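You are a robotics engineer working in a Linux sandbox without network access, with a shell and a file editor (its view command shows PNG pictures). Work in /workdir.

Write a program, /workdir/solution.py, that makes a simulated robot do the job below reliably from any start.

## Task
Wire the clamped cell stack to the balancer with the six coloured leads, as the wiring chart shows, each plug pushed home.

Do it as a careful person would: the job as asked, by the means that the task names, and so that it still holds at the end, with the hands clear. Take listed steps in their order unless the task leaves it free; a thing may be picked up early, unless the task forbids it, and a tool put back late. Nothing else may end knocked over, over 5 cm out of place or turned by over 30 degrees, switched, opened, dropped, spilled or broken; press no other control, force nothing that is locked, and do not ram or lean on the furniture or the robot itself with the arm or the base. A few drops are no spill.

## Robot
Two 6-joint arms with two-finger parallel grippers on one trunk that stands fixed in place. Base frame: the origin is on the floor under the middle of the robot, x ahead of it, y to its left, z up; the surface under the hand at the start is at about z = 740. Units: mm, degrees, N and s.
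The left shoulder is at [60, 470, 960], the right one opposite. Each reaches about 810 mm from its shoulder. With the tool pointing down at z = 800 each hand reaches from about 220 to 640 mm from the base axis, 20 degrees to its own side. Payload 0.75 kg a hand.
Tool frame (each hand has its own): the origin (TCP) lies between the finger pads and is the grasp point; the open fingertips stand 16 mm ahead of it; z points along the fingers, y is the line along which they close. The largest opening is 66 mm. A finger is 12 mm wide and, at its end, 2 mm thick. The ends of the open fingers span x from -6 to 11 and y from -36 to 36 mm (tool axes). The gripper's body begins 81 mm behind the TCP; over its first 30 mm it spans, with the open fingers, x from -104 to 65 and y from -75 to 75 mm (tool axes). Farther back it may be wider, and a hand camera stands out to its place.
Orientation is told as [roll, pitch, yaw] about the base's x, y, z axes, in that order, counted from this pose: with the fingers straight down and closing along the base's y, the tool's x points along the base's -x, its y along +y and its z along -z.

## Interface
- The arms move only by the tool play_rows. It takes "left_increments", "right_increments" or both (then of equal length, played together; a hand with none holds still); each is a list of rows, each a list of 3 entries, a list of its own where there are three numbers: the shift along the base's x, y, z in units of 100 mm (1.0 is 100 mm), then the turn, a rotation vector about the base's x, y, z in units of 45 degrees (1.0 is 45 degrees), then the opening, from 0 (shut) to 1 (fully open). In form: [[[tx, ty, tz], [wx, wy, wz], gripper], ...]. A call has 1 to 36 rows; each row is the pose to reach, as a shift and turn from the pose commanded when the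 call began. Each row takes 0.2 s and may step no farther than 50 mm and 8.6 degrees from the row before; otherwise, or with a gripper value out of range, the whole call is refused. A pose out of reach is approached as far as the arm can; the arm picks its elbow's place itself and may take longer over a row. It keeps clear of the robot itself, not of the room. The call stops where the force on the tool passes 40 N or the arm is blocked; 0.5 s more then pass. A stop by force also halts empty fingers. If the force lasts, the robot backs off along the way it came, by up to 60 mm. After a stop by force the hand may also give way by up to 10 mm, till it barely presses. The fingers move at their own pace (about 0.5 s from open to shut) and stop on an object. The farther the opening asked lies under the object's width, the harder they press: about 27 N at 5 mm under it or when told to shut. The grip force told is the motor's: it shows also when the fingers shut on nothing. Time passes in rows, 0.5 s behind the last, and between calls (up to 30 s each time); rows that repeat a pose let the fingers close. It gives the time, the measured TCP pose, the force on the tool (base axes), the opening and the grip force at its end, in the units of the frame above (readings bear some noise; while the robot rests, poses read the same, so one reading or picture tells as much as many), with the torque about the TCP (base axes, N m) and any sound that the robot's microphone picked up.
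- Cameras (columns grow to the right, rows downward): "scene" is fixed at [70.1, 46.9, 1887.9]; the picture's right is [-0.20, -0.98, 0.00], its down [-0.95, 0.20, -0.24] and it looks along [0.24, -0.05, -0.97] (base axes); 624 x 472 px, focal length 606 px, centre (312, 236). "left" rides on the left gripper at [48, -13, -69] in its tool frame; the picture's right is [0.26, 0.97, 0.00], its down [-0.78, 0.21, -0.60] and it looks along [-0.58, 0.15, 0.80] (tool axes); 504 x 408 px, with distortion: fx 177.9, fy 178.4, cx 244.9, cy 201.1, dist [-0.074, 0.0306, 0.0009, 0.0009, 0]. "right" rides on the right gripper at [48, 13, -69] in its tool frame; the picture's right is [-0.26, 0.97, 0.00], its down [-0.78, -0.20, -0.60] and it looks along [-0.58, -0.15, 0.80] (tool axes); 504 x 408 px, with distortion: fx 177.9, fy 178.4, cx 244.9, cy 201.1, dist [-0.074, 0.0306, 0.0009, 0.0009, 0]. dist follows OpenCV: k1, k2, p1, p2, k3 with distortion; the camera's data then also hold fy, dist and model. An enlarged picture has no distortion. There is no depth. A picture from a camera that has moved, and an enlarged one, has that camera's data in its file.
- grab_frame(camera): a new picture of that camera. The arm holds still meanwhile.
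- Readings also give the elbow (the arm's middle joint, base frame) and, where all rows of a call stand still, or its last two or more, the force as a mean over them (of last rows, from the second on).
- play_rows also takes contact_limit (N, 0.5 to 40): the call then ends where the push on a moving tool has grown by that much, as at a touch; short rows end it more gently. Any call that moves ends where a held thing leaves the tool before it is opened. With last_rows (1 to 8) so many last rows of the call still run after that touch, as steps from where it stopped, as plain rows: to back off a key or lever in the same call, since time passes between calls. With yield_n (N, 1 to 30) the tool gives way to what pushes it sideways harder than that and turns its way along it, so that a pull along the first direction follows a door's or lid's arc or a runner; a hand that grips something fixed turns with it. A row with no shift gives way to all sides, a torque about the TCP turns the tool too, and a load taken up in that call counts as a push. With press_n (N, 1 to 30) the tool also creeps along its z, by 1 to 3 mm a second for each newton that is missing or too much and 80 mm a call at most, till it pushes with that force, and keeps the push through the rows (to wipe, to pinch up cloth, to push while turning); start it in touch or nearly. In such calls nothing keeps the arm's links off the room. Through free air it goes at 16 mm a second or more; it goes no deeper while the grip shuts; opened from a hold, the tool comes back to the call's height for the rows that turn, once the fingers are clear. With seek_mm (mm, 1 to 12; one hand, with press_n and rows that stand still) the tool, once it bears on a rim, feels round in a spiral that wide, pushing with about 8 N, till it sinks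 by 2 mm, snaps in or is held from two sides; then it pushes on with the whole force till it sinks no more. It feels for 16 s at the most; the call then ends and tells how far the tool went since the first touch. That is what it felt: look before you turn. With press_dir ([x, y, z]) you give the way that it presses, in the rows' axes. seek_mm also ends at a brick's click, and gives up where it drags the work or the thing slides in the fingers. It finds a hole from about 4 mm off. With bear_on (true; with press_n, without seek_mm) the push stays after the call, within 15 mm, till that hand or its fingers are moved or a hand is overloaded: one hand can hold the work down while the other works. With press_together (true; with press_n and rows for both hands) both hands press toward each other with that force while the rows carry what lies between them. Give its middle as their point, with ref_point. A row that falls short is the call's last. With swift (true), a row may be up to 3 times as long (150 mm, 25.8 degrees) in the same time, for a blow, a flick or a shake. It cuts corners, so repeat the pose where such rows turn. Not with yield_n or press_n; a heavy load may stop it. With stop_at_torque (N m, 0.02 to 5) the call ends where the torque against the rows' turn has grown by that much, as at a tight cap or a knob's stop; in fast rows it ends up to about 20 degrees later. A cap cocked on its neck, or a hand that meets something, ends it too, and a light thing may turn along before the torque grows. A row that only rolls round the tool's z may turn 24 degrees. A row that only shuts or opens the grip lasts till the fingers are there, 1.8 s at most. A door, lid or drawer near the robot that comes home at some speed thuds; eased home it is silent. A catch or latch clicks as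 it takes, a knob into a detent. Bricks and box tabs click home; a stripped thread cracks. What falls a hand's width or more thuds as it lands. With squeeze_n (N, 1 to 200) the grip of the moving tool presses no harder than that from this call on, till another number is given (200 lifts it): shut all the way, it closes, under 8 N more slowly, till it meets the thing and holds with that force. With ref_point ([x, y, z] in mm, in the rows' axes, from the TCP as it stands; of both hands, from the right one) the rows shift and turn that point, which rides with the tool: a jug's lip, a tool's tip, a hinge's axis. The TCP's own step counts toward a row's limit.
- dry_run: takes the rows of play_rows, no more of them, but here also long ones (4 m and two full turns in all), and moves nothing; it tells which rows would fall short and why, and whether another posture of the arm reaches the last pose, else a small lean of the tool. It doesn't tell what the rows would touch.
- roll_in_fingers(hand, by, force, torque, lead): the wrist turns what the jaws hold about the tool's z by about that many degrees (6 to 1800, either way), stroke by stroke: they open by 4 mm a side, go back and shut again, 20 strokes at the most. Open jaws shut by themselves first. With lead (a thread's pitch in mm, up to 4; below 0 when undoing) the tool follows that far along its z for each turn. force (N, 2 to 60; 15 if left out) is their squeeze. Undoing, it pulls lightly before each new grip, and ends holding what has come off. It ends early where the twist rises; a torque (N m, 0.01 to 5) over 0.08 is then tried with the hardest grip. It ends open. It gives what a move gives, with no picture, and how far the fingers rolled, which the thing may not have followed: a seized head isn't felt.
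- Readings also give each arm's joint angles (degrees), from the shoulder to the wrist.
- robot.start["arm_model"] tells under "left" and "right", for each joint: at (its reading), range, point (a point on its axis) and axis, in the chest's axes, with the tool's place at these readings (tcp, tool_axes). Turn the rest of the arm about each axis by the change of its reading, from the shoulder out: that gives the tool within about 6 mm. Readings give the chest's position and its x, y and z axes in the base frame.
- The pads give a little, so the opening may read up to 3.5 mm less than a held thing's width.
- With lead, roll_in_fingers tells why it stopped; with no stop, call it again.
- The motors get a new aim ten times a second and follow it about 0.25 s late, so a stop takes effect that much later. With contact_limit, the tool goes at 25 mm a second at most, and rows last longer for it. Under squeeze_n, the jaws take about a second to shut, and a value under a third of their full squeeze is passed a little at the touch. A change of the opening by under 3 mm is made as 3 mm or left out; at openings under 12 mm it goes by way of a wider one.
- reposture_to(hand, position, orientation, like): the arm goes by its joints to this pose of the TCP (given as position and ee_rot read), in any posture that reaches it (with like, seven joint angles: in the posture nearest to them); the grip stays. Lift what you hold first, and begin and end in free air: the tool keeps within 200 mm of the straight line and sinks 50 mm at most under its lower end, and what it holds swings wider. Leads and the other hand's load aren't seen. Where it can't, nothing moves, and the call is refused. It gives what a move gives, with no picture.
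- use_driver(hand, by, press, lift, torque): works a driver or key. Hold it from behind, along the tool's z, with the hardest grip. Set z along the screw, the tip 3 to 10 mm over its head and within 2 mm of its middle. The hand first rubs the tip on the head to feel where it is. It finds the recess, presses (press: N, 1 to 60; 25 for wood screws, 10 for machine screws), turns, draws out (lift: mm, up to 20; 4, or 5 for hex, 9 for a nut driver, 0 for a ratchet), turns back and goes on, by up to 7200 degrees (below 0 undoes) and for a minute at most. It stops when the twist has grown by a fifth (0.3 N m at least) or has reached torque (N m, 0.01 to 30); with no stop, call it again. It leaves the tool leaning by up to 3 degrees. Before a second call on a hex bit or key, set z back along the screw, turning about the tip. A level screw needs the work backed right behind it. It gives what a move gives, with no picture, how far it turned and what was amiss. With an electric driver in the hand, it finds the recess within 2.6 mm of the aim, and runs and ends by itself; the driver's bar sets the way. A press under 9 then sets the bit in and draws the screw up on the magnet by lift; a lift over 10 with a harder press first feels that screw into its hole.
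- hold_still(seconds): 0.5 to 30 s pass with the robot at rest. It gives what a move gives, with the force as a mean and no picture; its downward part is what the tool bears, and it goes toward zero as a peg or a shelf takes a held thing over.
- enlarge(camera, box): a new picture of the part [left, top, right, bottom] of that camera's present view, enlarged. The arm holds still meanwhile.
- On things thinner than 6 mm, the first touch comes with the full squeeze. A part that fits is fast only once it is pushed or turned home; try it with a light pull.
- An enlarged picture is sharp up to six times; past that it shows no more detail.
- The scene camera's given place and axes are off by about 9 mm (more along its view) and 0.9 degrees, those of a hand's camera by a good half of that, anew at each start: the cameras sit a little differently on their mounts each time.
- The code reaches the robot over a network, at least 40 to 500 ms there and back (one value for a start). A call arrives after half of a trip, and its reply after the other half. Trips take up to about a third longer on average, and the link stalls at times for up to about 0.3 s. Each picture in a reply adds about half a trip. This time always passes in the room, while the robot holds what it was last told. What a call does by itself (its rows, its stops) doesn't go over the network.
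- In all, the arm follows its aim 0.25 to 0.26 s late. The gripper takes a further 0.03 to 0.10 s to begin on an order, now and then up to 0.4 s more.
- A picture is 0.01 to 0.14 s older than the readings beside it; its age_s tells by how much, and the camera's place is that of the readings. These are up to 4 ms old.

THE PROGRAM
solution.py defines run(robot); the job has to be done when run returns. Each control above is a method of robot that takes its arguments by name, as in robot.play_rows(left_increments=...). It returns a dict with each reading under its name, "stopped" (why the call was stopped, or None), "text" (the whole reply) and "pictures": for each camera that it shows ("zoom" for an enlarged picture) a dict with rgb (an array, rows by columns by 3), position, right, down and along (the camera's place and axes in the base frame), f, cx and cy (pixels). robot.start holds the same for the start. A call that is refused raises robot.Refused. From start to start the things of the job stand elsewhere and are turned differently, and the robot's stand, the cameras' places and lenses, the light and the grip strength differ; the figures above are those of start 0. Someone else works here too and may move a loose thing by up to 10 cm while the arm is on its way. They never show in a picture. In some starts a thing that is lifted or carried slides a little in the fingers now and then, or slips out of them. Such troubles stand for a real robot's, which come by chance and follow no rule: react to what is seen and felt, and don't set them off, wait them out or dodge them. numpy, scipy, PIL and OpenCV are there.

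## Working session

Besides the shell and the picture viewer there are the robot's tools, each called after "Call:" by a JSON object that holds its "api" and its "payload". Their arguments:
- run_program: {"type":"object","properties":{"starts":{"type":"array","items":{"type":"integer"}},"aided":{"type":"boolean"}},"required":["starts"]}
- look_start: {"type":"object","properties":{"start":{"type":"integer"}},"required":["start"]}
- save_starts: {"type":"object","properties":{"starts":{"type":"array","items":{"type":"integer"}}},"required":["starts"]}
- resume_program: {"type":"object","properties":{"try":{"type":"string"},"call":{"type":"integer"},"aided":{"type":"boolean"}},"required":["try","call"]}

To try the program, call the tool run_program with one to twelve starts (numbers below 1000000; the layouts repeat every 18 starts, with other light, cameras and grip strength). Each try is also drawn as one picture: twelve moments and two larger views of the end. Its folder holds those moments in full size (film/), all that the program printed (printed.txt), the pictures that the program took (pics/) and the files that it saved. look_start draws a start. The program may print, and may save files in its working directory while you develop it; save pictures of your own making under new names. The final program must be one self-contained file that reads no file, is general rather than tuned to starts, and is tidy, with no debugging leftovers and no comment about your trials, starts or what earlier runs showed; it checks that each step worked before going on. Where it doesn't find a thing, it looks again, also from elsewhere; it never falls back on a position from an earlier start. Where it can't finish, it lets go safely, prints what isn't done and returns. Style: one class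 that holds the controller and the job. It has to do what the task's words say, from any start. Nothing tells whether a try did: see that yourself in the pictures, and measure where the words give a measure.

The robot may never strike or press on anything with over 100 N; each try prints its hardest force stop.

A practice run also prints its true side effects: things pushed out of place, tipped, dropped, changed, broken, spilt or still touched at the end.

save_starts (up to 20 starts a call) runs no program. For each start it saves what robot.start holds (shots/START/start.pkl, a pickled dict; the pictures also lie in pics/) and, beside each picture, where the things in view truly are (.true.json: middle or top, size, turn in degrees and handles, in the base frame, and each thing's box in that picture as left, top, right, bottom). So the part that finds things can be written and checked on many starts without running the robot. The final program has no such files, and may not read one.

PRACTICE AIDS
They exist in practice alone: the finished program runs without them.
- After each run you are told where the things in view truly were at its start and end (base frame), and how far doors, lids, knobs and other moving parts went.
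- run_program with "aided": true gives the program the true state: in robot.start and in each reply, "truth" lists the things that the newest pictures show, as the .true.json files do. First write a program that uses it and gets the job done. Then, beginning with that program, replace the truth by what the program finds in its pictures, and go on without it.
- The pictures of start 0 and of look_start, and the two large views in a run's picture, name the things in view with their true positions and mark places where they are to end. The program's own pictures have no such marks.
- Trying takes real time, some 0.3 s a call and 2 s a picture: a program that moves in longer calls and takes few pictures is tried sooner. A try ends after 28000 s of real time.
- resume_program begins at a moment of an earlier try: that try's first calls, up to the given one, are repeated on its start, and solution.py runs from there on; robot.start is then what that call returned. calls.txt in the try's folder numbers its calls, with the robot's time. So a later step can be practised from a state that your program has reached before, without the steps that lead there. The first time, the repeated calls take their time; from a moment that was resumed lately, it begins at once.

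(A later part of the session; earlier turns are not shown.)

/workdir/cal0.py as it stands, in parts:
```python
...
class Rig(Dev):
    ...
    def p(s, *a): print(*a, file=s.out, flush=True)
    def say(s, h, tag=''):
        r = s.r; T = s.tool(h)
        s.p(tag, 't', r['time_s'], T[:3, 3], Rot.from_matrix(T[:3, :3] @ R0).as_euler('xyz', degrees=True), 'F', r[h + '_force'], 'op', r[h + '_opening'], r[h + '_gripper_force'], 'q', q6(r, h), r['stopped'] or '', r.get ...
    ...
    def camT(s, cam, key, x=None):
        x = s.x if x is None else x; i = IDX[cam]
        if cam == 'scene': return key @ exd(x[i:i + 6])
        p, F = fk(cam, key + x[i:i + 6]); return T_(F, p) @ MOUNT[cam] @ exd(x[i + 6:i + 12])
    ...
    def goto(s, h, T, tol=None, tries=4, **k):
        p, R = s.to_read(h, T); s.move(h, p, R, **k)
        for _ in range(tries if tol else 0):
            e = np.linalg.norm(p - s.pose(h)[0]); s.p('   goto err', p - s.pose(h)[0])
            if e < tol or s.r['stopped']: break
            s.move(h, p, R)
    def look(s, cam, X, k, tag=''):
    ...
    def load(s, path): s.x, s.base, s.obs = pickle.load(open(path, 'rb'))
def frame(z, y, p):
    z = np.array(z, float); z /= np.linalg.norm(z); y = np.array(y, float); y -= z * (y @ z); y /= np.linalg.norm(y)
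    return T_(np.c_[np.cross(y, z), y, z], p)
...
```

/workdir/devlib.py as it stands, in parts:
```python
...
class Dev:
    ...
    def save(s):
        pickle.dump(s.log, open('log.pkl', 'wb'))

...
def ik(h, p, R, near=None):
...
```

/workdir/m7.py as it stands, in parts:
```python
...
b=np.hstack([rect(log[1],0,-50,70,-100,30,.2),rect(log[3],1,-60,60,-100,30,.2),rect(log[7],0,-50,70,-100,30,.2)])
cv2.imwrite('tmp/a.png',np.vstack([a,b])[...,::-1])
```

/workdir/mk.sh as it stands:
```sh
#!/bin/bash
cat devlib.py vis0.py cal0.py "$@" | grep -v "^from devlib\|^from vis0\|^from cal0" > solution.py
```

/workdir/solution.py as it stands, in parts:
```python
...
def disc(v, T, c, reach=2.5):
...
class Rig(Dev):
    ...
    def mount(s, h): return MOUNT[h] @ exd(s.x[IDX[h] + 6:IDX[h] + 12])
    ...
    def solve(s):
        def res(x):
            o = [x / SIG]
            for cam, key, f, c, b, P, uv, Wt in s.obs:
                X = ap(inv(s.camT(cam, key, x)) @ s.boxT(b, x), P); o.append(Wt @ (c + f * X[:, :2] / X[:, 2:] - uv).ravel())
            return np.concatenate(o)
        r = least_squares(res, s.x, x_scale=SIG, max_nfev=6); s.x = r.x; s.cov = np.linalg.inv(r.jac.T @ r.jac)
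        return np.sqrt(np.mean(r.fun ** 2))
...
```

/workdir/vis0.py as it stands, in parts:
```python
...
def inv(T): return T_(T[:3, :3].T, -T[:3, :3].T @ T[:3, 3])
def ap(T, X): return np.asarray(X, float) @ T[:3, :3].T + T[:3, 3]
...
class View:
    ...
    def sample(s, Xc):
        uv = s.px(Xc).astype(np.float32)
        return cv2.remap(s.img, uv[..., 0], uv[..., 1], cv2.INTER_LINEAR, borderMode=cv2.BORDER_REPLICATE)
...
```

```bash
cd /workdir && cat > e11.py <<'EOF'
def run(robot):
    d = Rig(robot); d.cam = pickle.load(open('/workdir/shots/8/start.pkl','rb'))['pictures']; d.load('/workdir/runs/006_start8/cal.pkl')
    d.r = robot.hold_still(seconds=0.5); h = 'left'
    C = d.camT('scene', View(d.cam['scene']).T)[:3, 3]; d.p(C)
    P = np.array([480, 250, 1000.]); v = P - C; v /= np.linalg.norm(v)
    z = np.array([.3, -1, 0]); z -= v * (z @ v); z /= np.linalg.norm(z)
    x = np.cross(v, z)
    for y in (x, v, -x):
        T = frame(z, y, P + 70 * z); q = ik(h, T[:3, 3], T[:3, :3]); d.p(q)
        d.goto(h, T, g=0.42); d.say(h)
        d.look('scene', P - 40 * z, 3); d.look('scene', P + 30 * z, 6)
    d.save()
EOF
./mk.sh e11.py
```

```text
(no output)
```

Call:
{"api": "resume_program", "payload": {"try": "006_start8", "call": 55}}

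```text
start 8: the program ran to its end; ended at 101 s after 10 calls; force stops 0; side effects: none; picture: runs/016_start8/film.png
truly, at the start (base frame, mm): green lead middle [541.0, 384.0, 743.0]; green plug middle [397.0, 382.0, 746.0], turned -80.0 degrees; green plug middle [404.0, 339.0, 746.0], turned -80.0 degrees; white lead middle [536.0, 297.0, 743.0]; white plug middle [393.0, 278.0, 746.0], turned -74.0 degrees; white plug middle [405.0, 236.0, 746.0], turned -74.0 degrees; black lead middle [460.0, 155.0, 743.0]; black plug middle [337.0, 163.0, 746.0], turned -112.0 degrees; black plug middle [321.0, 122.0, 746.0], turned -112.0 degrees; blue lead middle [438.0, -282.0, 743.0]; blue plug middle [295.0, -262.0, 746.0], turned -89.0 degrees; blue plug middle [295.0, -306.0, 746.0], turned -89.0 degrees; red lead middle [460.0, -365.0, 743.0]; red plug middle [315.0, -355.0, 746.0], turned -85.0 degrees; red plug middle [319.0, -399.0, 746.0], turned -85.0 degrees; yellow lead middle [545.0, -458.0, 743.0]
truly, at the end (base frame, mm): green lead middle [541.0, 384.0, 743.0]; green plug middle [397.0, 382.0, 746.0], turned -80.0 degrees; green plug middle [404.0, 339.0, 746.0], turned -80.0 degrees; white lead middle [536.0, 297.0, 743.0]; white plug middle [393.0, 278.0, 746.0], turned -74.0 degrees; white plug middle [405.0, 236.0, 746.0], turned -74.0 degrees; black lead middle [460.0, 155.0, 743.0]; black plug middle [337.0, 163.0, 746.0], turned -112.0 degrees; black plug middle [321.0, 122.0, 746.0], turned -112.0 degrees; blue lead middle [438.0, -282.0, 743.0]; blue plug middle [295.0, -262.0, 746.0], turned -89.0 degrees; blue plug middle [295.0, -306.0, 746.0], turned -89.0 degrees; red lead middle [460.0, -365.0, 743.0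]; red plug middle [315.0, -355.0, 746.0], turned -85.0 degrees; red plug middle [319.0, -399.0, 746.0], turned -85.0 degrees; yellow lead middle [545.0, -458.0, 743.0]
```

```bash
cd /workdir && cat > m9.py <<'EOF'
from cal0 import *
L = pickle.load(open('runs/016_start8/log.pkl','rb'))
ims = []
for k, p in enumerate(L):
    v = View(p); T = inv(p['W']) @ p['tool']['left']
    sc = 2.2 if k % 2 == 0 else 4.4
    z0, z1 = (-250, 30) if k % 2 == 0 else (-110, 30); w = 125 if k % 2 == 0 else 62.5
    A, Z = np.meshgrid(np.arange(-w, w, 1 / sc), np.arange(z0, z1, 1 / sc), indexing='ij')
    X = np.stack([A, 0 * A, Z] if k // 2 == 1 else [0 * A, A, Z], -1)
    im = np.clip(255 * (v.sample(ap(T, X)) / 255) ** .7, 0, 255).astype(np.uint8).copy()
    st = 20 if k % 2 == 0 else 10
    for a in np.arange(-120, 121, st):
        y = int((a + w) * sc); cv2.line(im, (0, y), (im.shape[1], y), (255, 255, 0) if a == 0 else (90, 200, 90), 1); cv2.putText(im, str(a), (0, y), 0, .35, (255, 0, 0))
    for z in np.arange(-240, 31, st):
        x = int((z - z0) * sc); cv2.line(im, (x, 0), (x, im.shape[0]), (255, 255, 0) if z == 0 else (90, 200, 90), 1); cv2.putText(im, str(z), (x, 10), 0, .35, (255, 0, 0))
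    ims.append(im[:548, :614])
cv2.imwrite('tmp/a.png', np.vstack([np.hstack(ims[0::2]), np.hstack(ims[1::2])])[..., ::-1])
EOF
python3 m9.py; cat runs/016_start8/out.txt
```

```text
[  27.09  -47.21 1823.77]
[ 15.08  21.03 111.11 110.55  58.18  11.92]
 t 91.3 [503.97 189.59 991.17] [-72.96  56.35  36.34] F [-0.4, 1.5, 3.2] op 28.1 0.0 q [ 14.1  19.4 111.6 111.4  55.6  17.5]  
[ 15.08  21.03 111.11 110.55  58.18 -78.08]
 t 95.7 [505.38 186.27 984.07] [-80.02 -30.61  15.52] F [-5.8, 2.5, 1.6] op 28.1 0.1 q [ 14.2  21.5 110.6 111.7  57.4 -72.2]  
[  15.08   21.03  111.11  110.55   58.18 -168.08]
 t 100.3 [506.12 185.49 982.37] [  72.39  -56.61 -144.72] F [3.0, 0.3, -3.7] op 28.1 0.1 q [  14.3   21.5  110.1  110.5   56.5 -162.2]  
```

View /workdir/tmp/a.png

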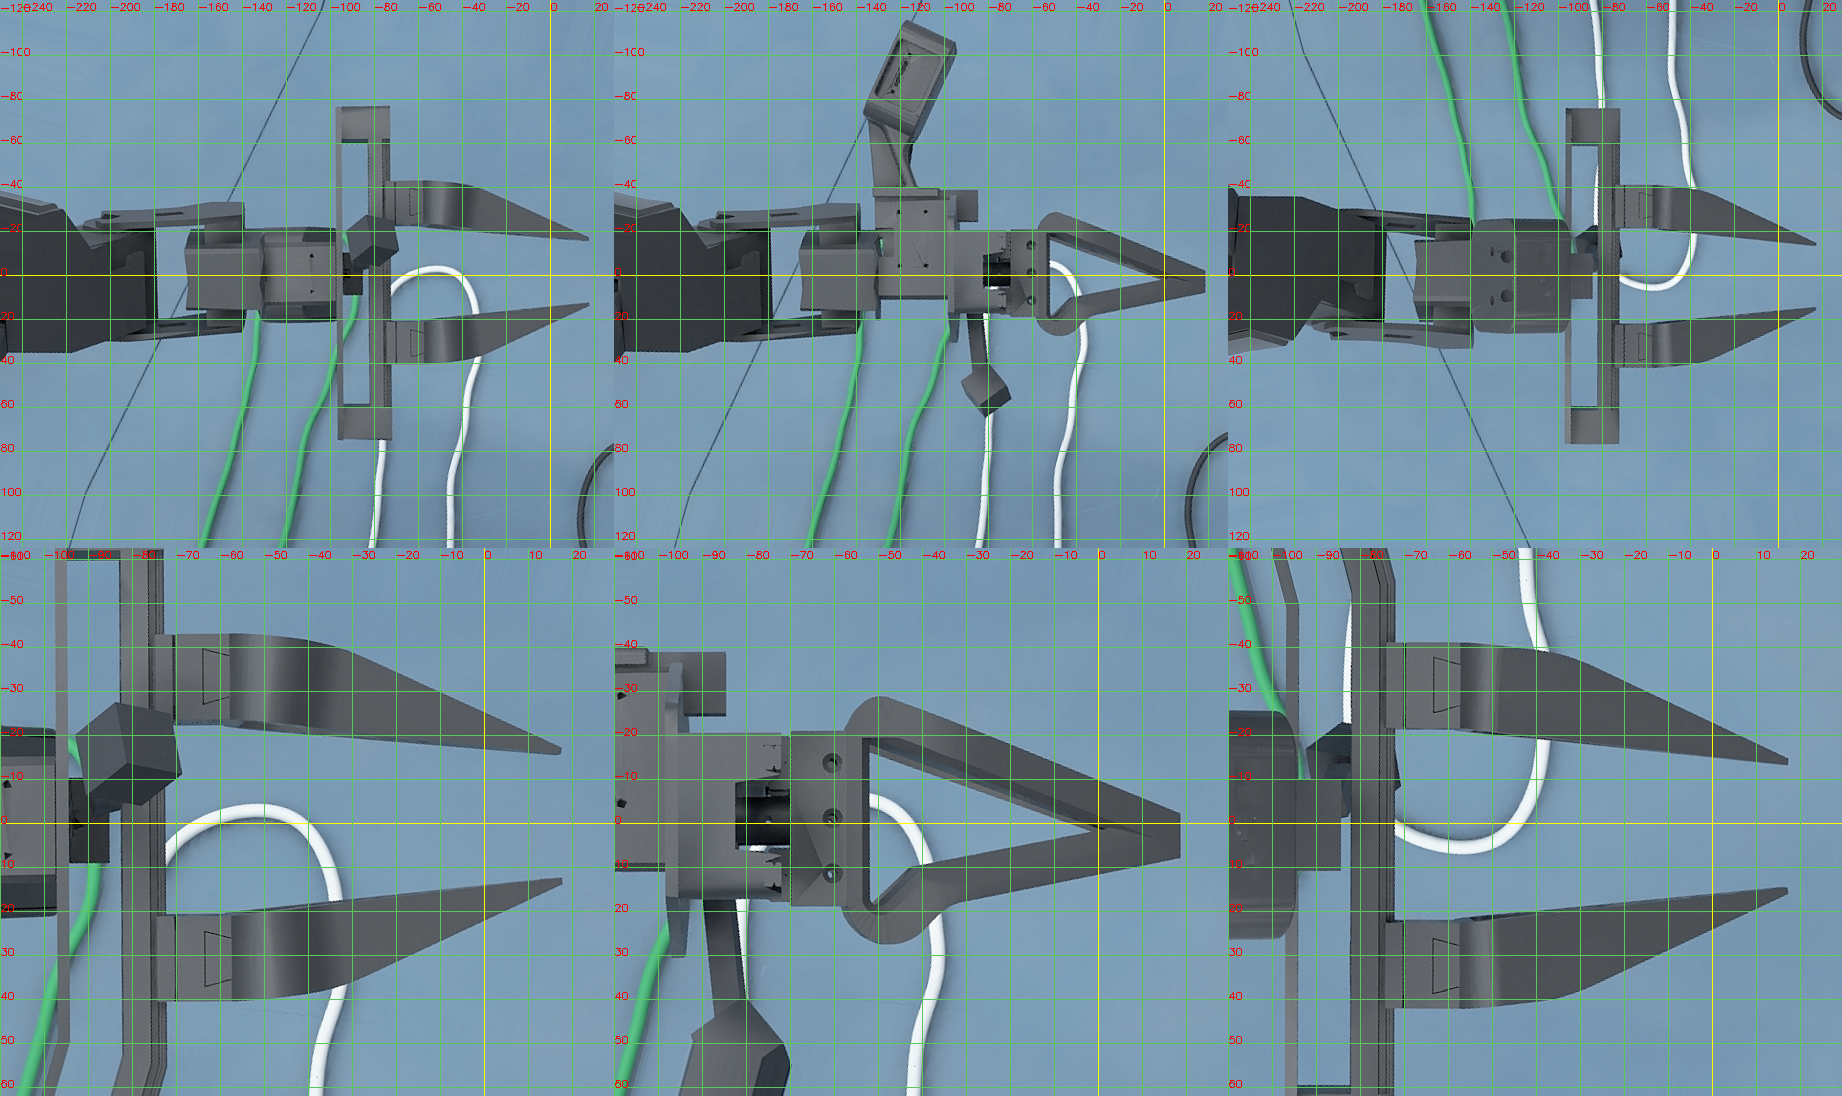

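```bash
cd /workdir && cat > m10.py <<'EOF'
from cal0 import *
ims = []; res = {}
for s in range(18):
    p = pickle.load(open(f'shots/{s}/start.pkl','rb'))['pictures']['scene']; v = View(p)
    X, Y = np.mgrid[900:100:-2, 800:-850:-2]
    im = v.sample(ap(inv(v.T), np.stack([X, Y, 0 * X + 740], -1))).clip(0, 255).astype(np.uint8).copy()
    for x in range(200, 900, 100): cv2.line(im, (0, (900 - x) // 2), (825, (900 - x) // 2), (0, 255, 255), 1); cv2.putText(im, str(x), (0, (900 - x) // 2), 0, .4, (255, 255, 0))
    for y in range(-800, 800, 100): cv2.line(im, ((800 - y) // 2, 0), ((800 - y) // 2, 400), (0, 255, 255), 1); cv2.putText(im, str(y), ((800 - y) // 2, 12), 0, .4, (255, 255, 0))
    cv2.putText(im, 'start %d' % s, (20, 390), 0, .7, (255, 0, 255), 2)
    ims.append(im)
sel = [1, 2, 6, 9, 11, 13, 15, 17]
cv2.imwrite('tmp/a.png', np.vstack([np.hstack([ims[a], ims[b]]) for a, b in zip(sel[::2], sel[1::2])])[..., ::-1])
EOF
python3 m10.py
```

```text
(no output)
```

View /workdir/tmp/a.png

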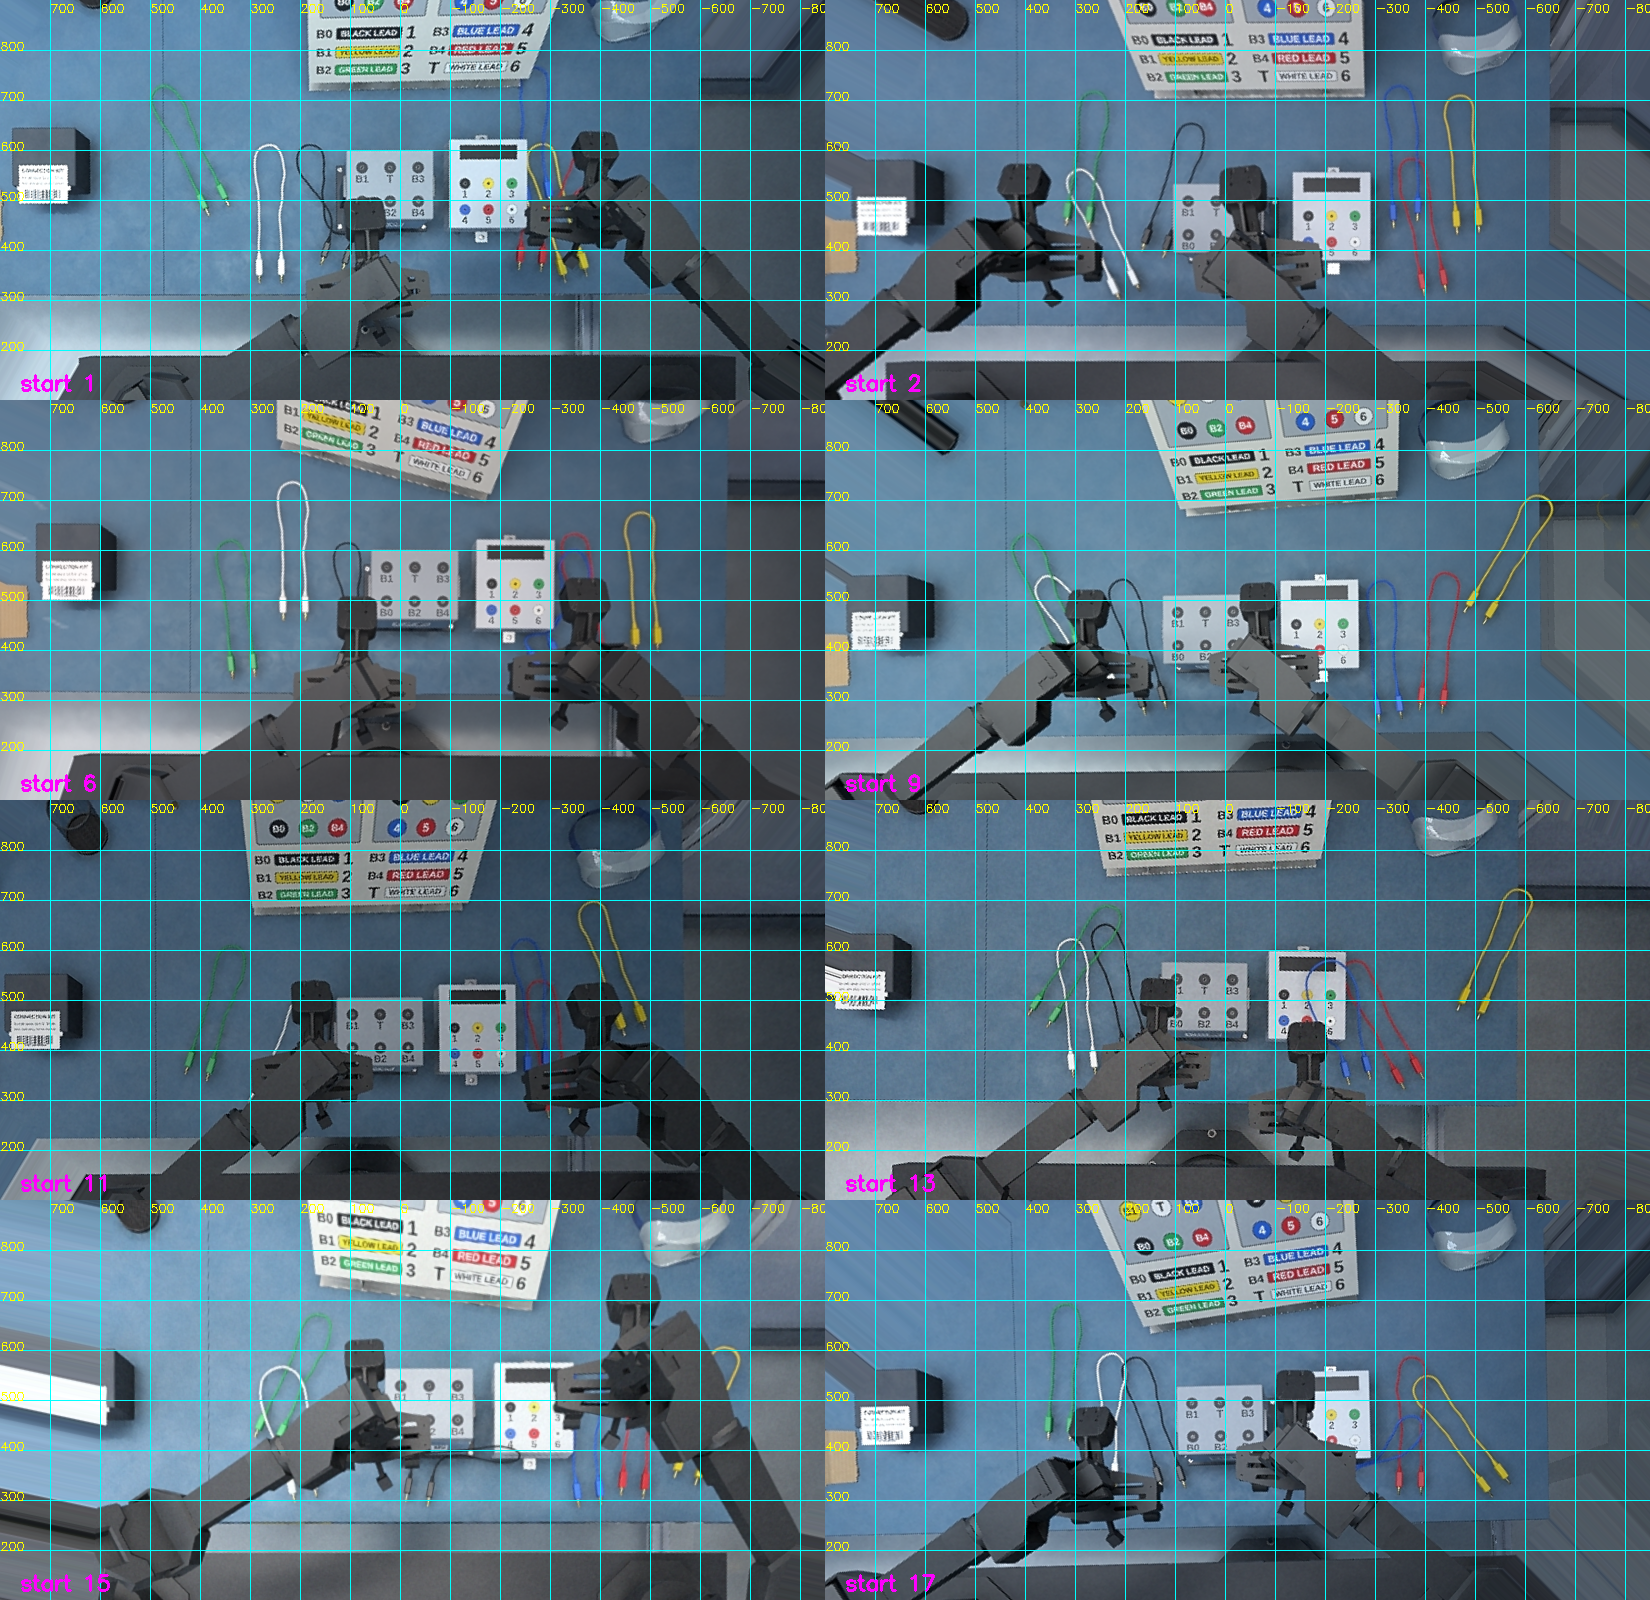

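```bash
mkdir -p /workdir/src && cd /workdir/src && cat > a_head.py <<'EOF'
"""Wires the cell stack to the balancer with the six coloured leads.

The arms are first calibrated against the two socket panels. Each plug is then found with a hand
camera, taken by its body, set over its socket by sight, pushed home and checked. Plugs that the
inserting arm cannot take are passed over by the other hand or first laid down in a better place.
Lengths are in mm and angles in degrees; poses are 4 x 4 matrices in the base frame.
"""
import itertools
from types import SimpleNamespace

import cv2
import numpy as np
from scipy import ndimage
from scipy.optimize import least_squares
from scipy.spatial.transform import Rotation

X, Y, Z = np.eye(3)
SIDE = {'left': 1.0, 'right': -1.0}
OTHER = {'left': 'right', 'right': 'left'}

# The wiring chart: lead colour -> (socket on the stack, socket on the balancer).
WIRING = {'black': ('B0', '1'), 'yellow': ('B1', '2'), 'green': ('B2', '3'),
          'blue': ('B3', '4'), 'red': ('B4', '5'), 'white': ('T', '6')}

# Socket panels: names row by row from the far left, pitch along x and y, height, outline.
PANELS = {'stack': SimpleNamespace(names=('B1', 'T', 'B3', 'B0', 'B2', 'B4'), pitch=(60, 50), height=122,
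                                   low=(-61, -80), high=(57, 80)),
          'balancer': SimpleNamespace(names=('1', '2', '3', '4', '5', '6'), pitch=(50, 45), height=45,
                                      low=(-57, -73), high=(108, 73))}
SOCKETS = {name: (key, np.array([(0.5 - i // 3) * panel.pitch[0], (1 - i % 3) * panel.pitch[1], 0.0]))
           for key, panel in PANELS.items() for i, name in enumerate(panel.names)}
DISC_RADIUS = 10.6
TABLE_HEIGHT = 740.0

# Plug frame: origin in the middle of the body, z along the pin.
PLUG_HALF, PLUG_FACE, PLUG_TIP, PLUG_TAIL = 6.5, 16.0, 32.0, -28.0
CABLE_LENGTH = 440.0

JOINT_RANGE = np.array([[-175, 175], [-104, 70], [20, 178], [-175, 175], [12, 126], [-175, 175]], float)
FULL_OPENING = 66.0

# The hand as spheres (x, y, z, radius) in the tool frame; a finger's y counts from its pad.
FINGER = np.array([[x, y, z, r] for xs, y, z, r in (
    ((-1, 6.5), 1, 16, 1.5), ((-3.5, 7.5), 3.5, 8, 2.5), ((-6, 8), 6, -3, 4.5), ((-9, 8), 10.5, -17, 7.5),
    ((-13, 9), 14.5, -33, 10), ((-18, 17), 17, -49, 11.5), ((-10, 10), 17, -66, 13)) for x in xs])
PALM = np.array([[x, y, -85, 16] for x in (-8, 7) for y in range(-63, 64, 21)]
                + [[x, y, z, 9] for x, z in ((-107, -115), (-102, -102), (-69, -117), (-74, -130)) for y in (-15, 15)]
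                + [[-88, 0, -116, 20], [-50, 0, -122, 16], [-10, 0, -115, 34], [0, 0, -150, 36], [0, 0, -190, 38],
                   [55, -16, -81, 14], [32, -8, -86, 8]])


def unit(v):
    return np.asarray(v, float) / np.linalg.norm(v)


def rigid(rotation=np.eye(3), origin=(0, 0, 0)):
    pose = np.eye(4)
    pose[:3, :3], pose[:3, 3] = rotation, origin
    return pose


def shift(v):
    return rigid(origin=v)


def spin(axis, angle):
    """Turn about the x (0), y (1) or z (2) axis."""
    c, s = np.cos(np.radians(angle)), np.sin(np.radians(angle))
    i, j = (axis + 1) % 3, (axis + 2) % 3
    pose = np.eye(4)
    pose[i, i], pose[i, j], pose[j, i], pose[j, j] = c, -s, s, c
    return pose


def nudge(v):
    """Pose from a rotation vector and a shift."""
    return rigid(cv2.Rodrigues(np.radians(np.array(v[:3], float)))[0], v[3:6])


def turn_between(a, b):
    """Rotation vector, in base axes, that takes pose a to pose b."""
    return Rotation.from_matrix(b[:3, :3] @ a[:3, :3].T).as_rotvec(degrees=True)


def inverse(pose):
    return rigid(pose[:3, :3].T, -pose[:3, :3].T @ pose[:3, 3])


def apply(pose, points):
    return np.asarray(points, float) @ pose[:3, :3].T + pose[:3, 3]


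def frame(z, x, origin):
    """Pose with its z along z and its x as near to x as can be."""
    z = unit(z)
    y = unit(np.cross(z, x))
    return rigid(np.c_[np.cross(y, z), y, z], origin)


def heading(angle):
    return np.array([np.cos(np.radians(angle)), np.sin(np.radians(angle)), 0.0])


def bearing(v):
    return np.degrees(np.arctan2(v[1], v[0]))


def shoulder(hand):
    return np.array([60.0, 470.0 * SIDE[hand], 960.0])


def arm_chain(hand, q):
    """Elbow, wrist and tool pose at these joint angles."""
    s = SIDE[hand]
    upper = shift(shoulder(hand)) @ spin(2, -s * q[0]) @ spin(1, q[1])
    elbow = upper @ shift((60, 0, 300)) @ spin(1, q[2])
    wrist = elbow @ shift((0, 0, 300)) @ spin(2, -s * q[3]) @ spin(1, q[4]) @ spin(2, -s * q[5])
    return elbow[:3, 3], wrist[:3, 3], wrist @ shift((0, 0, 199.7))


def forward(hand, q):
    return arm_chain(hand, q)[2]


def backward(hand, pose):
    """Joint angles for a tool pose, or None where it is out of reach."""
    s = SIDE[hand]
    w = apply(pose, (0, 0, -199.7)) - shoulder(hand)
    upper, skew = np.hypot(60, 300), np.arctan2(60, 300)
    c = (w @ w - upper ** 2 - 300 ** 2) / (2 * upper * 300)
    if abs(c) > 1:
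        return None
    bend = np.arccos(c)
    lift = np.arctan2(np.hypot(w[0], w[1]), w[2]) - np.arctan2(300 * np.sin(bend), upper + 300 * np.cos(bend))
    m = inverse(spin(2, bearing(w)) @ spin(1, np.degrees(lift + bend))) @ pose
    return np.degrees([-s * np.arctan2(w[1], w[0]), lift - skew, bend + skew, -s * np.arctan2(m[1, 2], m[0, 2]),
                       np.arccos(np.clip(m[2, 2], -1, 1)), -s * np.arctan2(m[2, 1], -m[2, 0])])


def joint_margin(q):
    return -np.inf if q is None else np.minimum(q - JOINT_RANGE[:, 0], JOINT_RANGE[:, 1] - q).min()


def hand_spheres(hand, opening):
    finger = FINGER + [0, opening / 2, 0, 0]
    return np.vstack([finger, finger * [1, -1, 1, 1], PALM * [1, SIDE[hand], 1, 1]])


def arm_spheres(hand, q, opening):
    """Centres and radii of the spheres that cover hand and forearm."""
    elbow, wrist, pose = arm_chain(hand, q)
    spheres = hand_spheres(hand, opening)
    forearm = wrist + np.linspace(0.13, 1, 7)[:, None] * (elbow - wrist)
    return np.vstack([apply(pose, spheres[:, :3]), forearm]), np.r_[spheres[:, 3], np.full(7, 40.0)]


def box_distance(points, low, high):
    d = np.maximum(np.subtract(low, points), np.subtract(points, high))
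    return np.linalg.norm(np.maximum(d, 0), axis=-1) + np.minimum(d.max(-1), 0)


def segment_distance(points, a, b):
    along = np.clip((points - a) @ (b - a) / max((b - a) @ (b - a), 1e-9), 0, 1)
    return np.linalg.norm(points - a - along[..., None] * (b - a), axis=-1)


def camera_mount(hand):
    s = SIDE[hand]
    return frame((-0.5769, 0.1532 * s, 0.8023), (0.2565 * s, 0.9665, 0), (47.9, -12.8 * s, -69.1))


EOF
cat > b_disc.py <<'EOF'
def project(view, points):
    """Pixels of base-frame points in a view."""
    p = apply(view.to_camera, points)
    return view.centre + view.focal * p[..., :2] / np.maximum(p[..., 2:], 1)


def sample(image, pixels):
    pixels = np.asarray(pixels, np.float32)
    return cv2.remap(image, pixels[..., 0], pixels[..., 1], cv2.INTER_LINEAR, borderMode=cv2.BORDER_REPLICATE)


def visible(view, pixels):
    """Which pixels lie in the picture and are not hidden by the fingers."""
    u, v = np.moveaxis(np.round(pixels).astype(int), -1, 0)
    rows, columns = view.free.shape
    inside = (u > 0) & (v > 0) & (u < columns - 1) & (v < rows - 1)
    return inside & view.free[np.clip(v, 0, rows - 1), np.clip(u, 0, columns - 1)]


def finger_mask(view, mount, opening):
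    """True where the picture is not covered by the hand's own fingers."""
    sections = [(17.5, -2, 7.5, 0, 2.5), (-32, -22, 18.5, 4, 24), (-48, -28, 27, 6, 27)]
    rings = [[(x, y + opening / 2, z) for x in (x0, x1) for y in (y0, y1)] for z, x0, x1, y0, y1 in sections]
    covered = np.zeros(view.image.shape[:2], np.uint8)
    for sign, k in itertools.product((1, -1), (0, 1)):
        p = apply(inverse(mount), np.array(rings[k] + rings[k + 1]) * [1, sign, 1])
        pixels = view.centre + view.focal * p[:, :2] / np.maximum(p[:, 2:], 1)
        cv2.fillConvexPoly(covered, cv2.convexHull(np.round(pixels).astype(np.int32)), 1)
    return cv2.distanceTransform(1 - covered, cv2.DIST_L2, 3) > view.focal * 0.012


def socket_points(panel):
    return np.array([SOCKETS[name][1] for name in PANELS[panel].names])


def ring_response(patch):
    """How much each place of a top view (1 mm a pixel) looks like the middle of a socket's disc."""
    patch = cv2.GaussianBlur(patch, (0, 0), 0.8)
    gx, gy = cv2.Sobel(patch, cv2.CV_32F, 1, 0) / 8, cv2.Sobel(patch, cv2.CV_32F, 0, 1) / 8
    strength = (gx * gx + gy * gy).sum(2) + 40
    y, x = np.mgrid[-14:15, -14:15]
    r = np.hypot(x, y) + 1e-6
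    ring = np.exp(-0.5 * (r - DISC_RADIUS) ** 2)
    ring = ring / ring.sum() / r ** 2
    return (cv2.filter2D((gx * gx - gy * gy).sum(2) / strength, -1, np.float32(ring * (x * x - y * y)))
            + cv2.filter2D((2 * gx * gy).sum(2) / strength, -1, np.float32(ring * 2 * x * y)))


def match_discs(view, pose, points, span):
    """Rough pixels of a panel's discs within span of where pose puts them, and which were seen."""
    half = (points[0, :2] + span + 20).astype(int)
    x, y = np.mgrid[-half[0]:half[0] + 1, -half[1]:half[1] + 1]
    pixels = project(view, apply(pose, np.stack([x, y, 0 * x], -1)))
    response = ring_response(sample(view.image, pixels)) * visible(view, pixels)
    tolerant = ndimage.maximum_filter(response, 7)
    best, cells = -np.inf, None
    for scale, angle in itertools.product((0.92, 0.96, 1, 1.04, 1.08), range(-9, 10, 3)):
        corners = np.round(scale * apply(spin(2, angle), points)[:, :2]).astype(int) + half - span
        total = sum(tolerant[i:i + 2 * span + 1, j:j + 2 * span + 1] for i, j in corners)
        if total.max() > best:
            best, cells = total.max(), corners + np.unravel_index(total.argmax(), total.shape)
    for cell in cells:
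        low = np.maximum(cell - 5, 0)
        window = response[low[0]:cell[0] + 6, low[1]:cell[1] + 6]
        cell[:] = low + np.unravel_index(window.argmax(), window.shape)
    return pixels[cells[:, 0], cells[:, 1]], response[cells[:, 0], cells[:, 1]] > 0.3


def fit_disc(view, pose, point, reach):
    """Middle of the disc near a point of the panel, in the panel's frame, or None."""
    rays = np.array([heading(a) for a in range(0, 360, 6)])
    radii = np.arange(DISC_RADIUS - reach - 1, DISC_RADIUS + reach + 1.01, 0.1)
    pixels = project(view, apply(pose, point + rays[:, None] * radii[:, None]))
    slope = ndimage.gaussian_filter1d(sample(view.image, pixels).sum(2), 2.5, axis=1, order=1)[:, 8:-8]
    peak = slope.argmax(1)
    good = visible(view, pixels).all(1) & (slope.max(1) > 4) & (peak > 0) & (peak < slope.shape[1] - 1)
    offsets, design, weights = radii[8:-8][peak] - DISC_RADIUS, np.c_[rays[:, :2], np.ones(len(rays))], good * 1.0
    for tolerance in (1.5, 0.8, 0.5, 0.3, 0.25, 0.25):
        fit = np.linalg.solve(design.T * weights @ design + np.diag([1e-3, 1e-3, 1]), design.T * weights @ offsets)
        weights = good * np.exp(-0.5 * ((offsets - design @ fit) / tolerance) ** 2)
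    return point + [fit[0], fit[1], 0] if weights.sum() > 24 else None


def fit_points(view, pose, points, pixels, noise):
    """The pose near the given one that puts the points on the pixels, and the error left."""
    def residual(v):
        return np.r_[(project(view, apply(pose @ nudge(v), points)) - pixels).ravel() / noise, v[:3] / 6, v[3:] / 40]
    fit = least_squares(residual, np.zeros(6), loss='soft_l1')
    return pose @ nudge(fit.x), noise * np.sqrt(np.mean(fit.fun[:-6] ** 2))


def find_panel(view, panel, pose, span):
    """Pose of a socket panel as this view shows it, with the discs seen and their pixels, or None."""
    points = socket_points(panel)
    pixels, seen = match_discs(view, pose, points, span)
    for reach, noise in ((2.5, 1.5), (1.5, 0.3), (1.5, 0.3), (None, 0.3)):
        if seen.sum() < 4:
            return None
        pose, error = fit_points(view, pose, points[seen], pixels[seen], noise)
        if reach:
            middles = [fit_disc(view, pose, point, reach) for point in points]
            seen = np.array([middle is not None for middle in middles])
            pixels = project(view, apply(pose, [p if m is None else m for p, m in zip(points, middles)]))
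    return (pose, points[seen], pixels[seen]) if error < 0.3 else None


EOF
cat > d_base.py <<'EOF'
class Wirer:
    """Drives the two arms and does the wiring job."""

    def __init__(self, robot):
        self.robot = robot
        self.reading = robot.start
        self.lens = {hand: robot.start['pictures'][hand] for hand in SIDE}
        self.opening = {hand: FULL_OPENING for hand in SIDE}
        self.offsets = {hand: np.zeros(6) for hand in SIDE}
        self.mount = {hand: camera_mount(hand) for hand in SIDE}
        self.panel = {}
        self.table = TABLE_HEIGHT
        self.lying = {colour: [] for colour in WIRING}
        self.plugged = {}
        self.held = {hand: None for hand in SIDE}

    # ---- state ----

    def read_joints(self, hand, pose=None):
        """Joint angles as the motors tell them, for the tool pose that they report."""
        told = np.delete(np.array(self.reading[hand + '_joint angles'], float), 2)
        if pose is None:
            turn = Rotation.from_euler('xyz', self.reading[hand + '_ee_rot'], degrees=True).as_matrix()
            pose = rigid(turn @ np.diag([-1.0, 1, -1]), self.reading[hand + '_position'])
        q = backward(hand, pose)
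        return q if q is not None and np.abs(q - told).max() < 3 else told

    def joints(self, hand):
        return self.read_joints(hand) + self.offsets[hand]

    def tool(self, hand):
        return forward(hand, self.joints(hand))

    def force(self, hand):
        return np.array(self.reading[hand + '_force'], float)

    def socket(self, name):
        panel, point = SOCKETS[name]
        return apply(self.panel[panel], point)

    def clearance(self, hand, q, opening, loose=()):
        """Least gap between the arm and the room; the fingertips may come down to the table."""
        centres, radii = arm_spheres(hand, q, opening)
        gaps = [centres[:, 2] - self.table + 12 * (radii < 8), box_distance(centres, (-300, -700, 0), (165, 700, 845))]
        for key, pose in self.panel.items():
            panel = PANELS[key]
            gaps.append(box_distance(apply(inverse(pose), centres), (*panel.low, -200), (*panel.high, 0))
                        + 4 * (radii < 8))
        if 'stack' in self.panel:
            local = apply(inverse(self.panel['stack']), centres)
            gaps += [box_distance(local, (215, -340, -200), (600, 250, 230)), 300 - local[:, 0],
                     box_distance(local, (-60, 530, -200), (600, 900, 0))]
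        for name in self.plugged:
            foot = self.socket(name)
            gaps.append(np.minimum(segment_distance(centres, foot, foot + 26 * Z) - 8,
                                   segment_distance(centres, foot, foot + 46 * Z) - 3))
        for plug in loose:
            gaps.append(segment_distance(centres, *apply(plug, [-12 * Z, 12 * Z])) - PLUG_HALF + 6 * (radii < 5))
        return (np.min(gaps, axis=0) - radii).min()

    # ---- motion ----

    def play(self, hand, rows, **options):
        """Plays rows of (shift in mm, turn in degrees); tells whether they ran to their end."""
        grip = float(np.clip(self.opening[hand] / FULL_OPENING, 0, 1))
        rows = [[[float(v) / 100 for v in step], [float(v) / 45 for v in turn], grip] for step, turn in rows]
        self.reading = self.robot.play_rows(**{hand + '_increments': rows}, **options)
        return not self.reading['stopped']

    def follow(self, hand, path, speed):
        """Moves through a dense list of joint angles that begins where the arm is."""
        poses = [forward(hand, q - self.offsets[hand]) for q in path]
        costs = [max(np.linalg.norm(b[:3, 3] - a[:3, 3]) / speed, np.linalg.norm(turn_between(a, b)) / 7,
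                     np.abs(r - q).max() / 9, 1e-6) for a, b, q, r in zip(poses, poses[1:], path, path[1:])]
        progress = np.r_[0, np.cumsum(costs)]
        count = int(np.ceil(progress[-1]))
        marks = np.linspace(0, progress[-1], count + 1)
        poses = [forward(hand, q - self.offsets[hand])
                 for q in np.array([np.interp(marks, progress, column) for column in np.transpose(path)]).T]
        for first in range(0, count, 24):
            start = poses[first]
            if not self.play(hand, [(pose[:3, 3] - start[:3, 3], turn_between(start, pose))
                                    for pose in poses[first + 1:first + 25]]):
                return False
        return True

    def stretch(self, hand, a, b):
        """Joint angles from a to b: the wrist turns evenly while the fingers keep to a straight line."""
        start, end = forward(hand, a)[:3, 3], forward(hand, b)[:3, 3]
        count = int(max(np.linalg.norm(end - start) / 15, np.abs(b - a).max() / 6)) + 1
        path = []
        for share in np.linspace(0, 1, count + 1)[1:]:
            q = a + share * (b - a)
            pose = forward(hand, q)
            miss = start + share * (end - start) - pose[:3, 3]
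            slopes = np.array([forward(hand, q + step)[:3, 3] - pose[:3, 3] for step in np.eye(6)[:3]]).T
            q[:3] += np.linalg.solve(slopes.T @ slopes + 0.3 * np.eye(3), slopes.T @ miss)
            path.append(q)
        return path

    def path_through(self, hand, keys):
        path = [self.joints(hand)]
        for q in keys:
            path += self.stretch(hand, path[-1], q)
        return path

    def raised(self, hand, q, height):
        """Joint angles with the fingers at least that high, the wrist as it is."""
        goal = forward(hand, q)[:3, 3]
        goal[2] = max(goal[2], height)
        fit = least_squares(lambda v: np.r_[forward(hand, np.r_[v, q[3:]])[:3, 3] - goal, 0.05 * (v - q[:3])],
                            np.clip(q[:3], JOINT_RANGE[:3, 0] + 6, JOINT_RANGE[:3, 1] - 6),
                            bounds=(JOINT_RANGE[:3, 0] + 5, JOINT_RANGE[:3, 1] - 5))
        return np.r_[fit.x, q[3:]]

    def path_clearance(self, hand, path):
        """Least gap along a path, where it is tighter than at its ends."""
        gaps = np.array([self.clearance(hand, q, self.reading[hand + '_opening']) for q in path])
        steps = np.arange(len(path))
        allowed = np.minimum(np.minimum(gaps[0] - 2 + 3 * steps, gaps[-1] - 2 + 3 * steps[::-1]), 25)
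        return min((gaps - allowed).min(), min(joint_margin(q) for q in path[1:]) + 6)

    def travel(self, hand, goal, speed=40):
        """Goes to these joint angles, over the top of whatever is in the way."""
        here, best = self.joints(hand), None
        for height in (0, 80, 140, 200, 260, 320):
            path = self.path_through(hand, [self.raised(hand, q, self.table + height) for q in (here, goal) if height]
                                     + [goal])
            gap = self.path_clearance(hand, path)
            if best is None or gap > best[0]:
                best = gap, path
            if gap >= 0:
                break
        return self.follow(hand, best[1], speed)

    def step(self, hand, by, turn=(0, 0, 0), speed=10, **options):
        """A short straight move of the commanded pose."""
        count = int(max(np.linalg.norm(by) / speed, np.linalg.norm(turn) / 4)) + 1
        return self.play(hand, [(np.multiply(by, k / count), np.multiply(turn, k / count))
                                for k in range(1, count + 1)], **options)

    def set_opening(self, hand, opening):
        self.opening[hand] = opening
        self.play(hand, [(np.zeros(3), np.zeros(3))] * 2)

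    def park(self, hand):
        pose = frame(-Z, -X, (290, 440 * SIDE[hand], self.table + 290))
        if np.linalg.norm(self.tool(hand)[:3, 3] - pose[:3, 3]) > 40:
            self.travel(hand, backward(hand, pose))

    # ---- looking ----

    def look(self, hand, target, zoom):
        """An enlarged picture around a point, with the camera's calibrated pose."""
        lens = self.lens[hand]
        size = np.array(lens['rgb'].shape[1::-1])
        p = apply(inverse(self.tool(hand) @ self.mount[hand]), target)
        ray = p[:2] / max(p[2], 1)
        bend = 1 + np.polyval([lens['dist'][1], lens['dist'][0], 0], ray @ ray) if 'dist' in lens else 1
        half = size / 2 / zoom
        middle = np.clip(ray * bend * lens['f'] + [lens['cx'], lens['cy']], half, size - half)
        box = [float(v) for v in np.r_[middle - half, middle + half]]
        picture = self.robot.enlarge(camera=hand, box=box)['pictures']['zoom']
        told = frame(picture['along'], picture['right'], picture['position'])
        q = self.read_joints(hand, told @ inverse(camera_mount(hand)))
        view = SimpleNamespace(hand=hand, q=q, image=np.float32(picture['rgb']), focal=picture['f'],
                               centre=np.array([picture['cx'], picture['cy']]) - 0.5,
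                               tool=forward(hand, q + self.offsets[hand]))
        view.camera = view.tool @ self.mount[hand]
        view.to_camera = inverse(view.camera)
        view.free = finger_mask(view, self.mount[hand], self.reading[hand + '_opening'])
        return view

    def viewpoint(self, hand, target, direction, distance, roll, sight=(-0.16, 0, 1)):
        """Tool pose whose camera sees the target from that direction, along the tool's line of sight."""
        camera = frame(-np.asarray(direction), heading(180 + roll), target + distance * unit(direction))
        return camera @ inverse(frame(sight, X, self.mount[hand][:3, 3]))

    def look_from_above(self, hand, target, distance, zoom, lean=np.zeros(3)):
        """Brings the camera over a point, as nearly from above as the arm allows, and looks; None if it cannot."""
        inward = unit((shoulder(hand) - target) * [1, 1, 0])
        here, options = self.joints(hand), []
        for tilt, roll in itertools.product((0, 0.2, 0.4, 0.7, 1.0), (0, -30, 30, -60, 60, -90, 90)):
            q = backward(hand, self.viewpoint(hand, target, Z + lean + tilt * inward, distance, roll))
            if joint_margin(q) > 8 and self.clearance(hand, q, 0) > 25:
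                options.append((100 * tilt + abs(roll) / 3 + np.abs(q - here).max() / 10, q))
        if not options:
            return None
        self.opening[hand] = 0
        self.travel(hand, min(options, key=lambda option: option[0])[1])
        return self.look(hand, target, zoom)

    # ---- calibration ----

    def find_panels(self):
        """First sight of the stack and the balancer."""
        for key, middle in (('balancer', (440, -180)), ('stack', (440, 20))):
            for dx, dy, lean in ((0, 0, 0), (0, 0, -0.3), (50, 70, 0), (50, -70, 0), (-50, 70, 0), (-50, -70, 0)):
                guess = shift((middle[0] + dx, middle[1] + dy, self.table + PANELS[key].height))
                view = self.look_from_above('right', guess[:3, 3], 330, 2.0, lean * X)
                found = view and find_panel(view, key, guess, 130)
                if found:
                    self.panel[key] = shift((*found[0][:2, 3], guess[2, 3]))
                    break
            else:
                raise RuntimeError('the %s was not found' % key)

    def calibration_poses(self, hand, target, count, random):
        """Varied arm postures that show the target, in a short order."""
        poses = []
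        while len(poses) < count:
            pose = self.viewpoint(hand, target, Z + np.r_[random.uniform(-0.9, 0.9, 2), 0], random.uniform(170, 320),
                                  random.uniform(-90, 90) - 30 * SIDE[hand], (-0.2, random.uniform(-0.5, 0.5), 1))
            q = backward(hand, pose)
            if joint_margin(q) > 10 and self.clearance(hand, q, 0) > 55:
                poses.append(q)
        order = [self.joints(hand)]
        while poses:
            order.append(poses.pop(int(np.argmin([np.abs(q - order[-1]).max() for q in poses]))))
        return order[1:]

    def adjust(self, sightings):
        """Fits joint offsets, camera mounts and panel poses to all the discs seen."""
        spread = np.r_[np.tile([1, 0.5, 0.5, 2.5, 2, 4, 0.35, 0.35, 0.35, 4, 4, 8], 2), np.tile([100, 100, 5, 5], 2)]
        anchors = [np.r_[self.panel[key][:2, 3], TABLE_HEIGHT + PANELS[key].height] for key in PANELS]

        def install(v):
            for hand, part in zip(SIDE, v[:24].reshape(2, 12)):
                self.offsets[hand], self.mount[hand] = part[:6], camera_mount(hand) @ nudge(part[6:])
            for key, anchor, part in zip(PANELS, anchors, v[24:].reshape(2, 4)):
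                self.panel[key] = shift(anchor + part[:3]) @ spin(2, part[3])

        def residual(v):
            install(v)
            errors = [v / spread]
            for view, key, points, pixels, weights in sightings:
                camera = forward(view.hand, view.q + self.offsets[view.hand]) @ self.mount[view.hand]
                view.to_camera = inverse(camera)
                errors.append(weights @ (project(view, apply(self.panel[key], points)) - pixels).ravel())
            return np.concatenate(errors)

        install(least_squares(residual, np.zeros(32), x_scale=spread, loss='soft_l1', f_scale=3, max_nfev=12).x)
        self.table = np.mean([self.panel[key][2, 3] - PANELS[key].height for key in PANELS])

    def sight_panel(self, view, key, span):
        """What a view tells of a panel, weighted by the unsteadiness of the arm's readings."""
        if not visible(view, project(view, self.panel[key][:3, 3])):
            return None
        found = find_panel(view, key, self.panel[key], span)
        if not found:
            return None
        pose, points, pixels = found
        seen = apply(view.to_camera @ pose, points)
        jitter = np.array([(project(view, apply(view.camera @ nudge(step), seen))
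                            - project(view, apply(view.camera, seen))).ravel()
                           for step in np.diag([0.07] * 3 + [0.3] * 3)]).T
        weights = np.linalg.inv(np.linalg.cholesky(jitter @ jitter.T + 0.01 * np.eye(len(jitter))))
        return view, key, points, pixels, weights

    def calibrate(self):
        """Learns where the hands and their cameras truly are, from views of the socket panels."""
        self.park('left')
        self.find_panels()
        random, sightings = np.random.default_rng(0), []
        for hand, targets in (('right', ('balancer', 'stack')), ('left', ('stack', 'stack'))):
            self.opening[hand], good = 0, 0
            for target in targets * 3:
                for q in self.calibration_poses(hand, self.panel[target][:3, 3], 7, random):
                    self.travel(hand, q)
                    view = self.look(hand, self.panel[target][:3, 3], 2.2)
                    new = [s for s in (self.sight_panel(view, key, 60 if good < 4 else 15) for key in PANELS) if s]
                    sightings += new
                    good += bool(new)
                    if new and good in (1, 2, 4):
                        self.adjust(sightings)
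                if good >= 11:
                    break
            if good < 6:
                raise RuntimeError('the %s camera could not be calibrated' % hand)
            self.adjust(sightings)
            self.park(hand)

EOF
cat > dev.py <<'EOF'


# ======== development hooks (not part of the final program) ========
import pickle, time, os, traceback
np.set_printoptions(precision=2, suppress=True, linewidth=220)
OUT = open('out.txt', 'w'); LOG = []; CALLS = [0]
def P(*a): print(*a, file=OUT, flush=True)
STATE = ('opening', 'offsets', 'mount', 'panel', 'table', 'lying', 'plugged', 'held')
class Spy:
    def __init__(s, robot): s._r = robot; s.start = robot.start; s.Refused = robot.Refused; s.truth = robot.start.get('truth'); s.n = 0
    def __getattr__(s, k):
        f = getattr(s._r, k)
        def g(**kw):
            r = f(**kw); s.n += 1; s.truth = r.get('truth') or s.truth; s.last = r
            if r.get('stopped'): P('   [%d] STOP' % s.n, r['stopped'][:110])
            for l in r.get('text', '').split('\n'):
                if 'heard' in l: P('   [%d]' % s.n, l)
            return r
        return g
_look = Wirer.look
def look(self, hand, target, zoom):
    import sys
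    v = _look(self, hand, target, zoom)
    d = dict(vars(v)); d['image'] = v.image.astype(np.uint8); d['free'] = np.packbits(v.free); d['n'] = self.robot.n
    d['tag'] = sys._getframe(1).f_code.co_name + '<' + sys._getframe(2).f_code.co_name; d['truth'] = self.robot.truth; d['target'] = np.array(target)
    d['state'] = pickle.dumps({k: v for k, v in vars(self).items() if k not in ('robot', 'reading', 'lens')}); d['tools'] = {h: self.tool(h) for h in SIDE}
    d['open'] = self.reading[hand + '_opening']
    with open('views.pkl', 'ab') as f: pickle.dump(d, f)
    v.n = self.robot.n
    return v
Wirer.look = look
def mark(w, name):
    P('MARK', name, 'call', w.robot.n, 't', w.reading['time_s'])
    pickle.dump({k: v for k, v in vars(w).items() if k not in ('robot', 'reading')}, open('state_%d.pkl' % w.robot.n, 'wb'))
def resume(robot, path):
    spy = Spy(robot); w = Wirer.__new__(Wirer); w.robot = spy
    vars(w).update(pickle.load(open('/workdir/runs/' + path, 'rb')))
    spy.n = int(path.split('state_')[1][:-4])
    w.reading = spy.hold_still(seconds=0.5)
    return w
def say(w, h, tag=''):
    T = w.tool(h); r = w.reading
    P('  [%d]' % w.robot.n, tag, 't', r['time_s'], T[:3, 3], 'F', r[h + '_force'], 'op', r[h + '_opening'], r[h + '_gripper_force'], 'q', w.joints(h).round(0))
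EOF
cat > x1.py <<'EOF'
def run(robot):
    w = Wirer(Spy(robot))
    w.calibrate()
    P({k: (v[:3, 3], bearing(v[:3, 0])) for k, v in w.panel.items()}, w.table, w.offsets)
    mark(w, 'cal')
    S = w.panel['stack'][:3, 3]
    for h, ys in (('left', (280,)), ('right', (-440,))):
        for y in ys:
            for x in (-90, 70):
                w.look_from_above(h, np.array([S[0] + x, S[1] + y, w.table]), 340, 2.0)
        w.park(h)
    mark(w, 'end')
EOF
cat > /workdir/mk2.sh <<'EOF'
#!/bin/bash
cd /workdir/src; cat [a-h]_*.py dev.py "$@" > ../solution.py; python3 -m py_compile ../solution.py
EOF
chmod +x /workdir/mk2.sh; /workdir/mk2.sh x1.py
```

```text
(no output)
```

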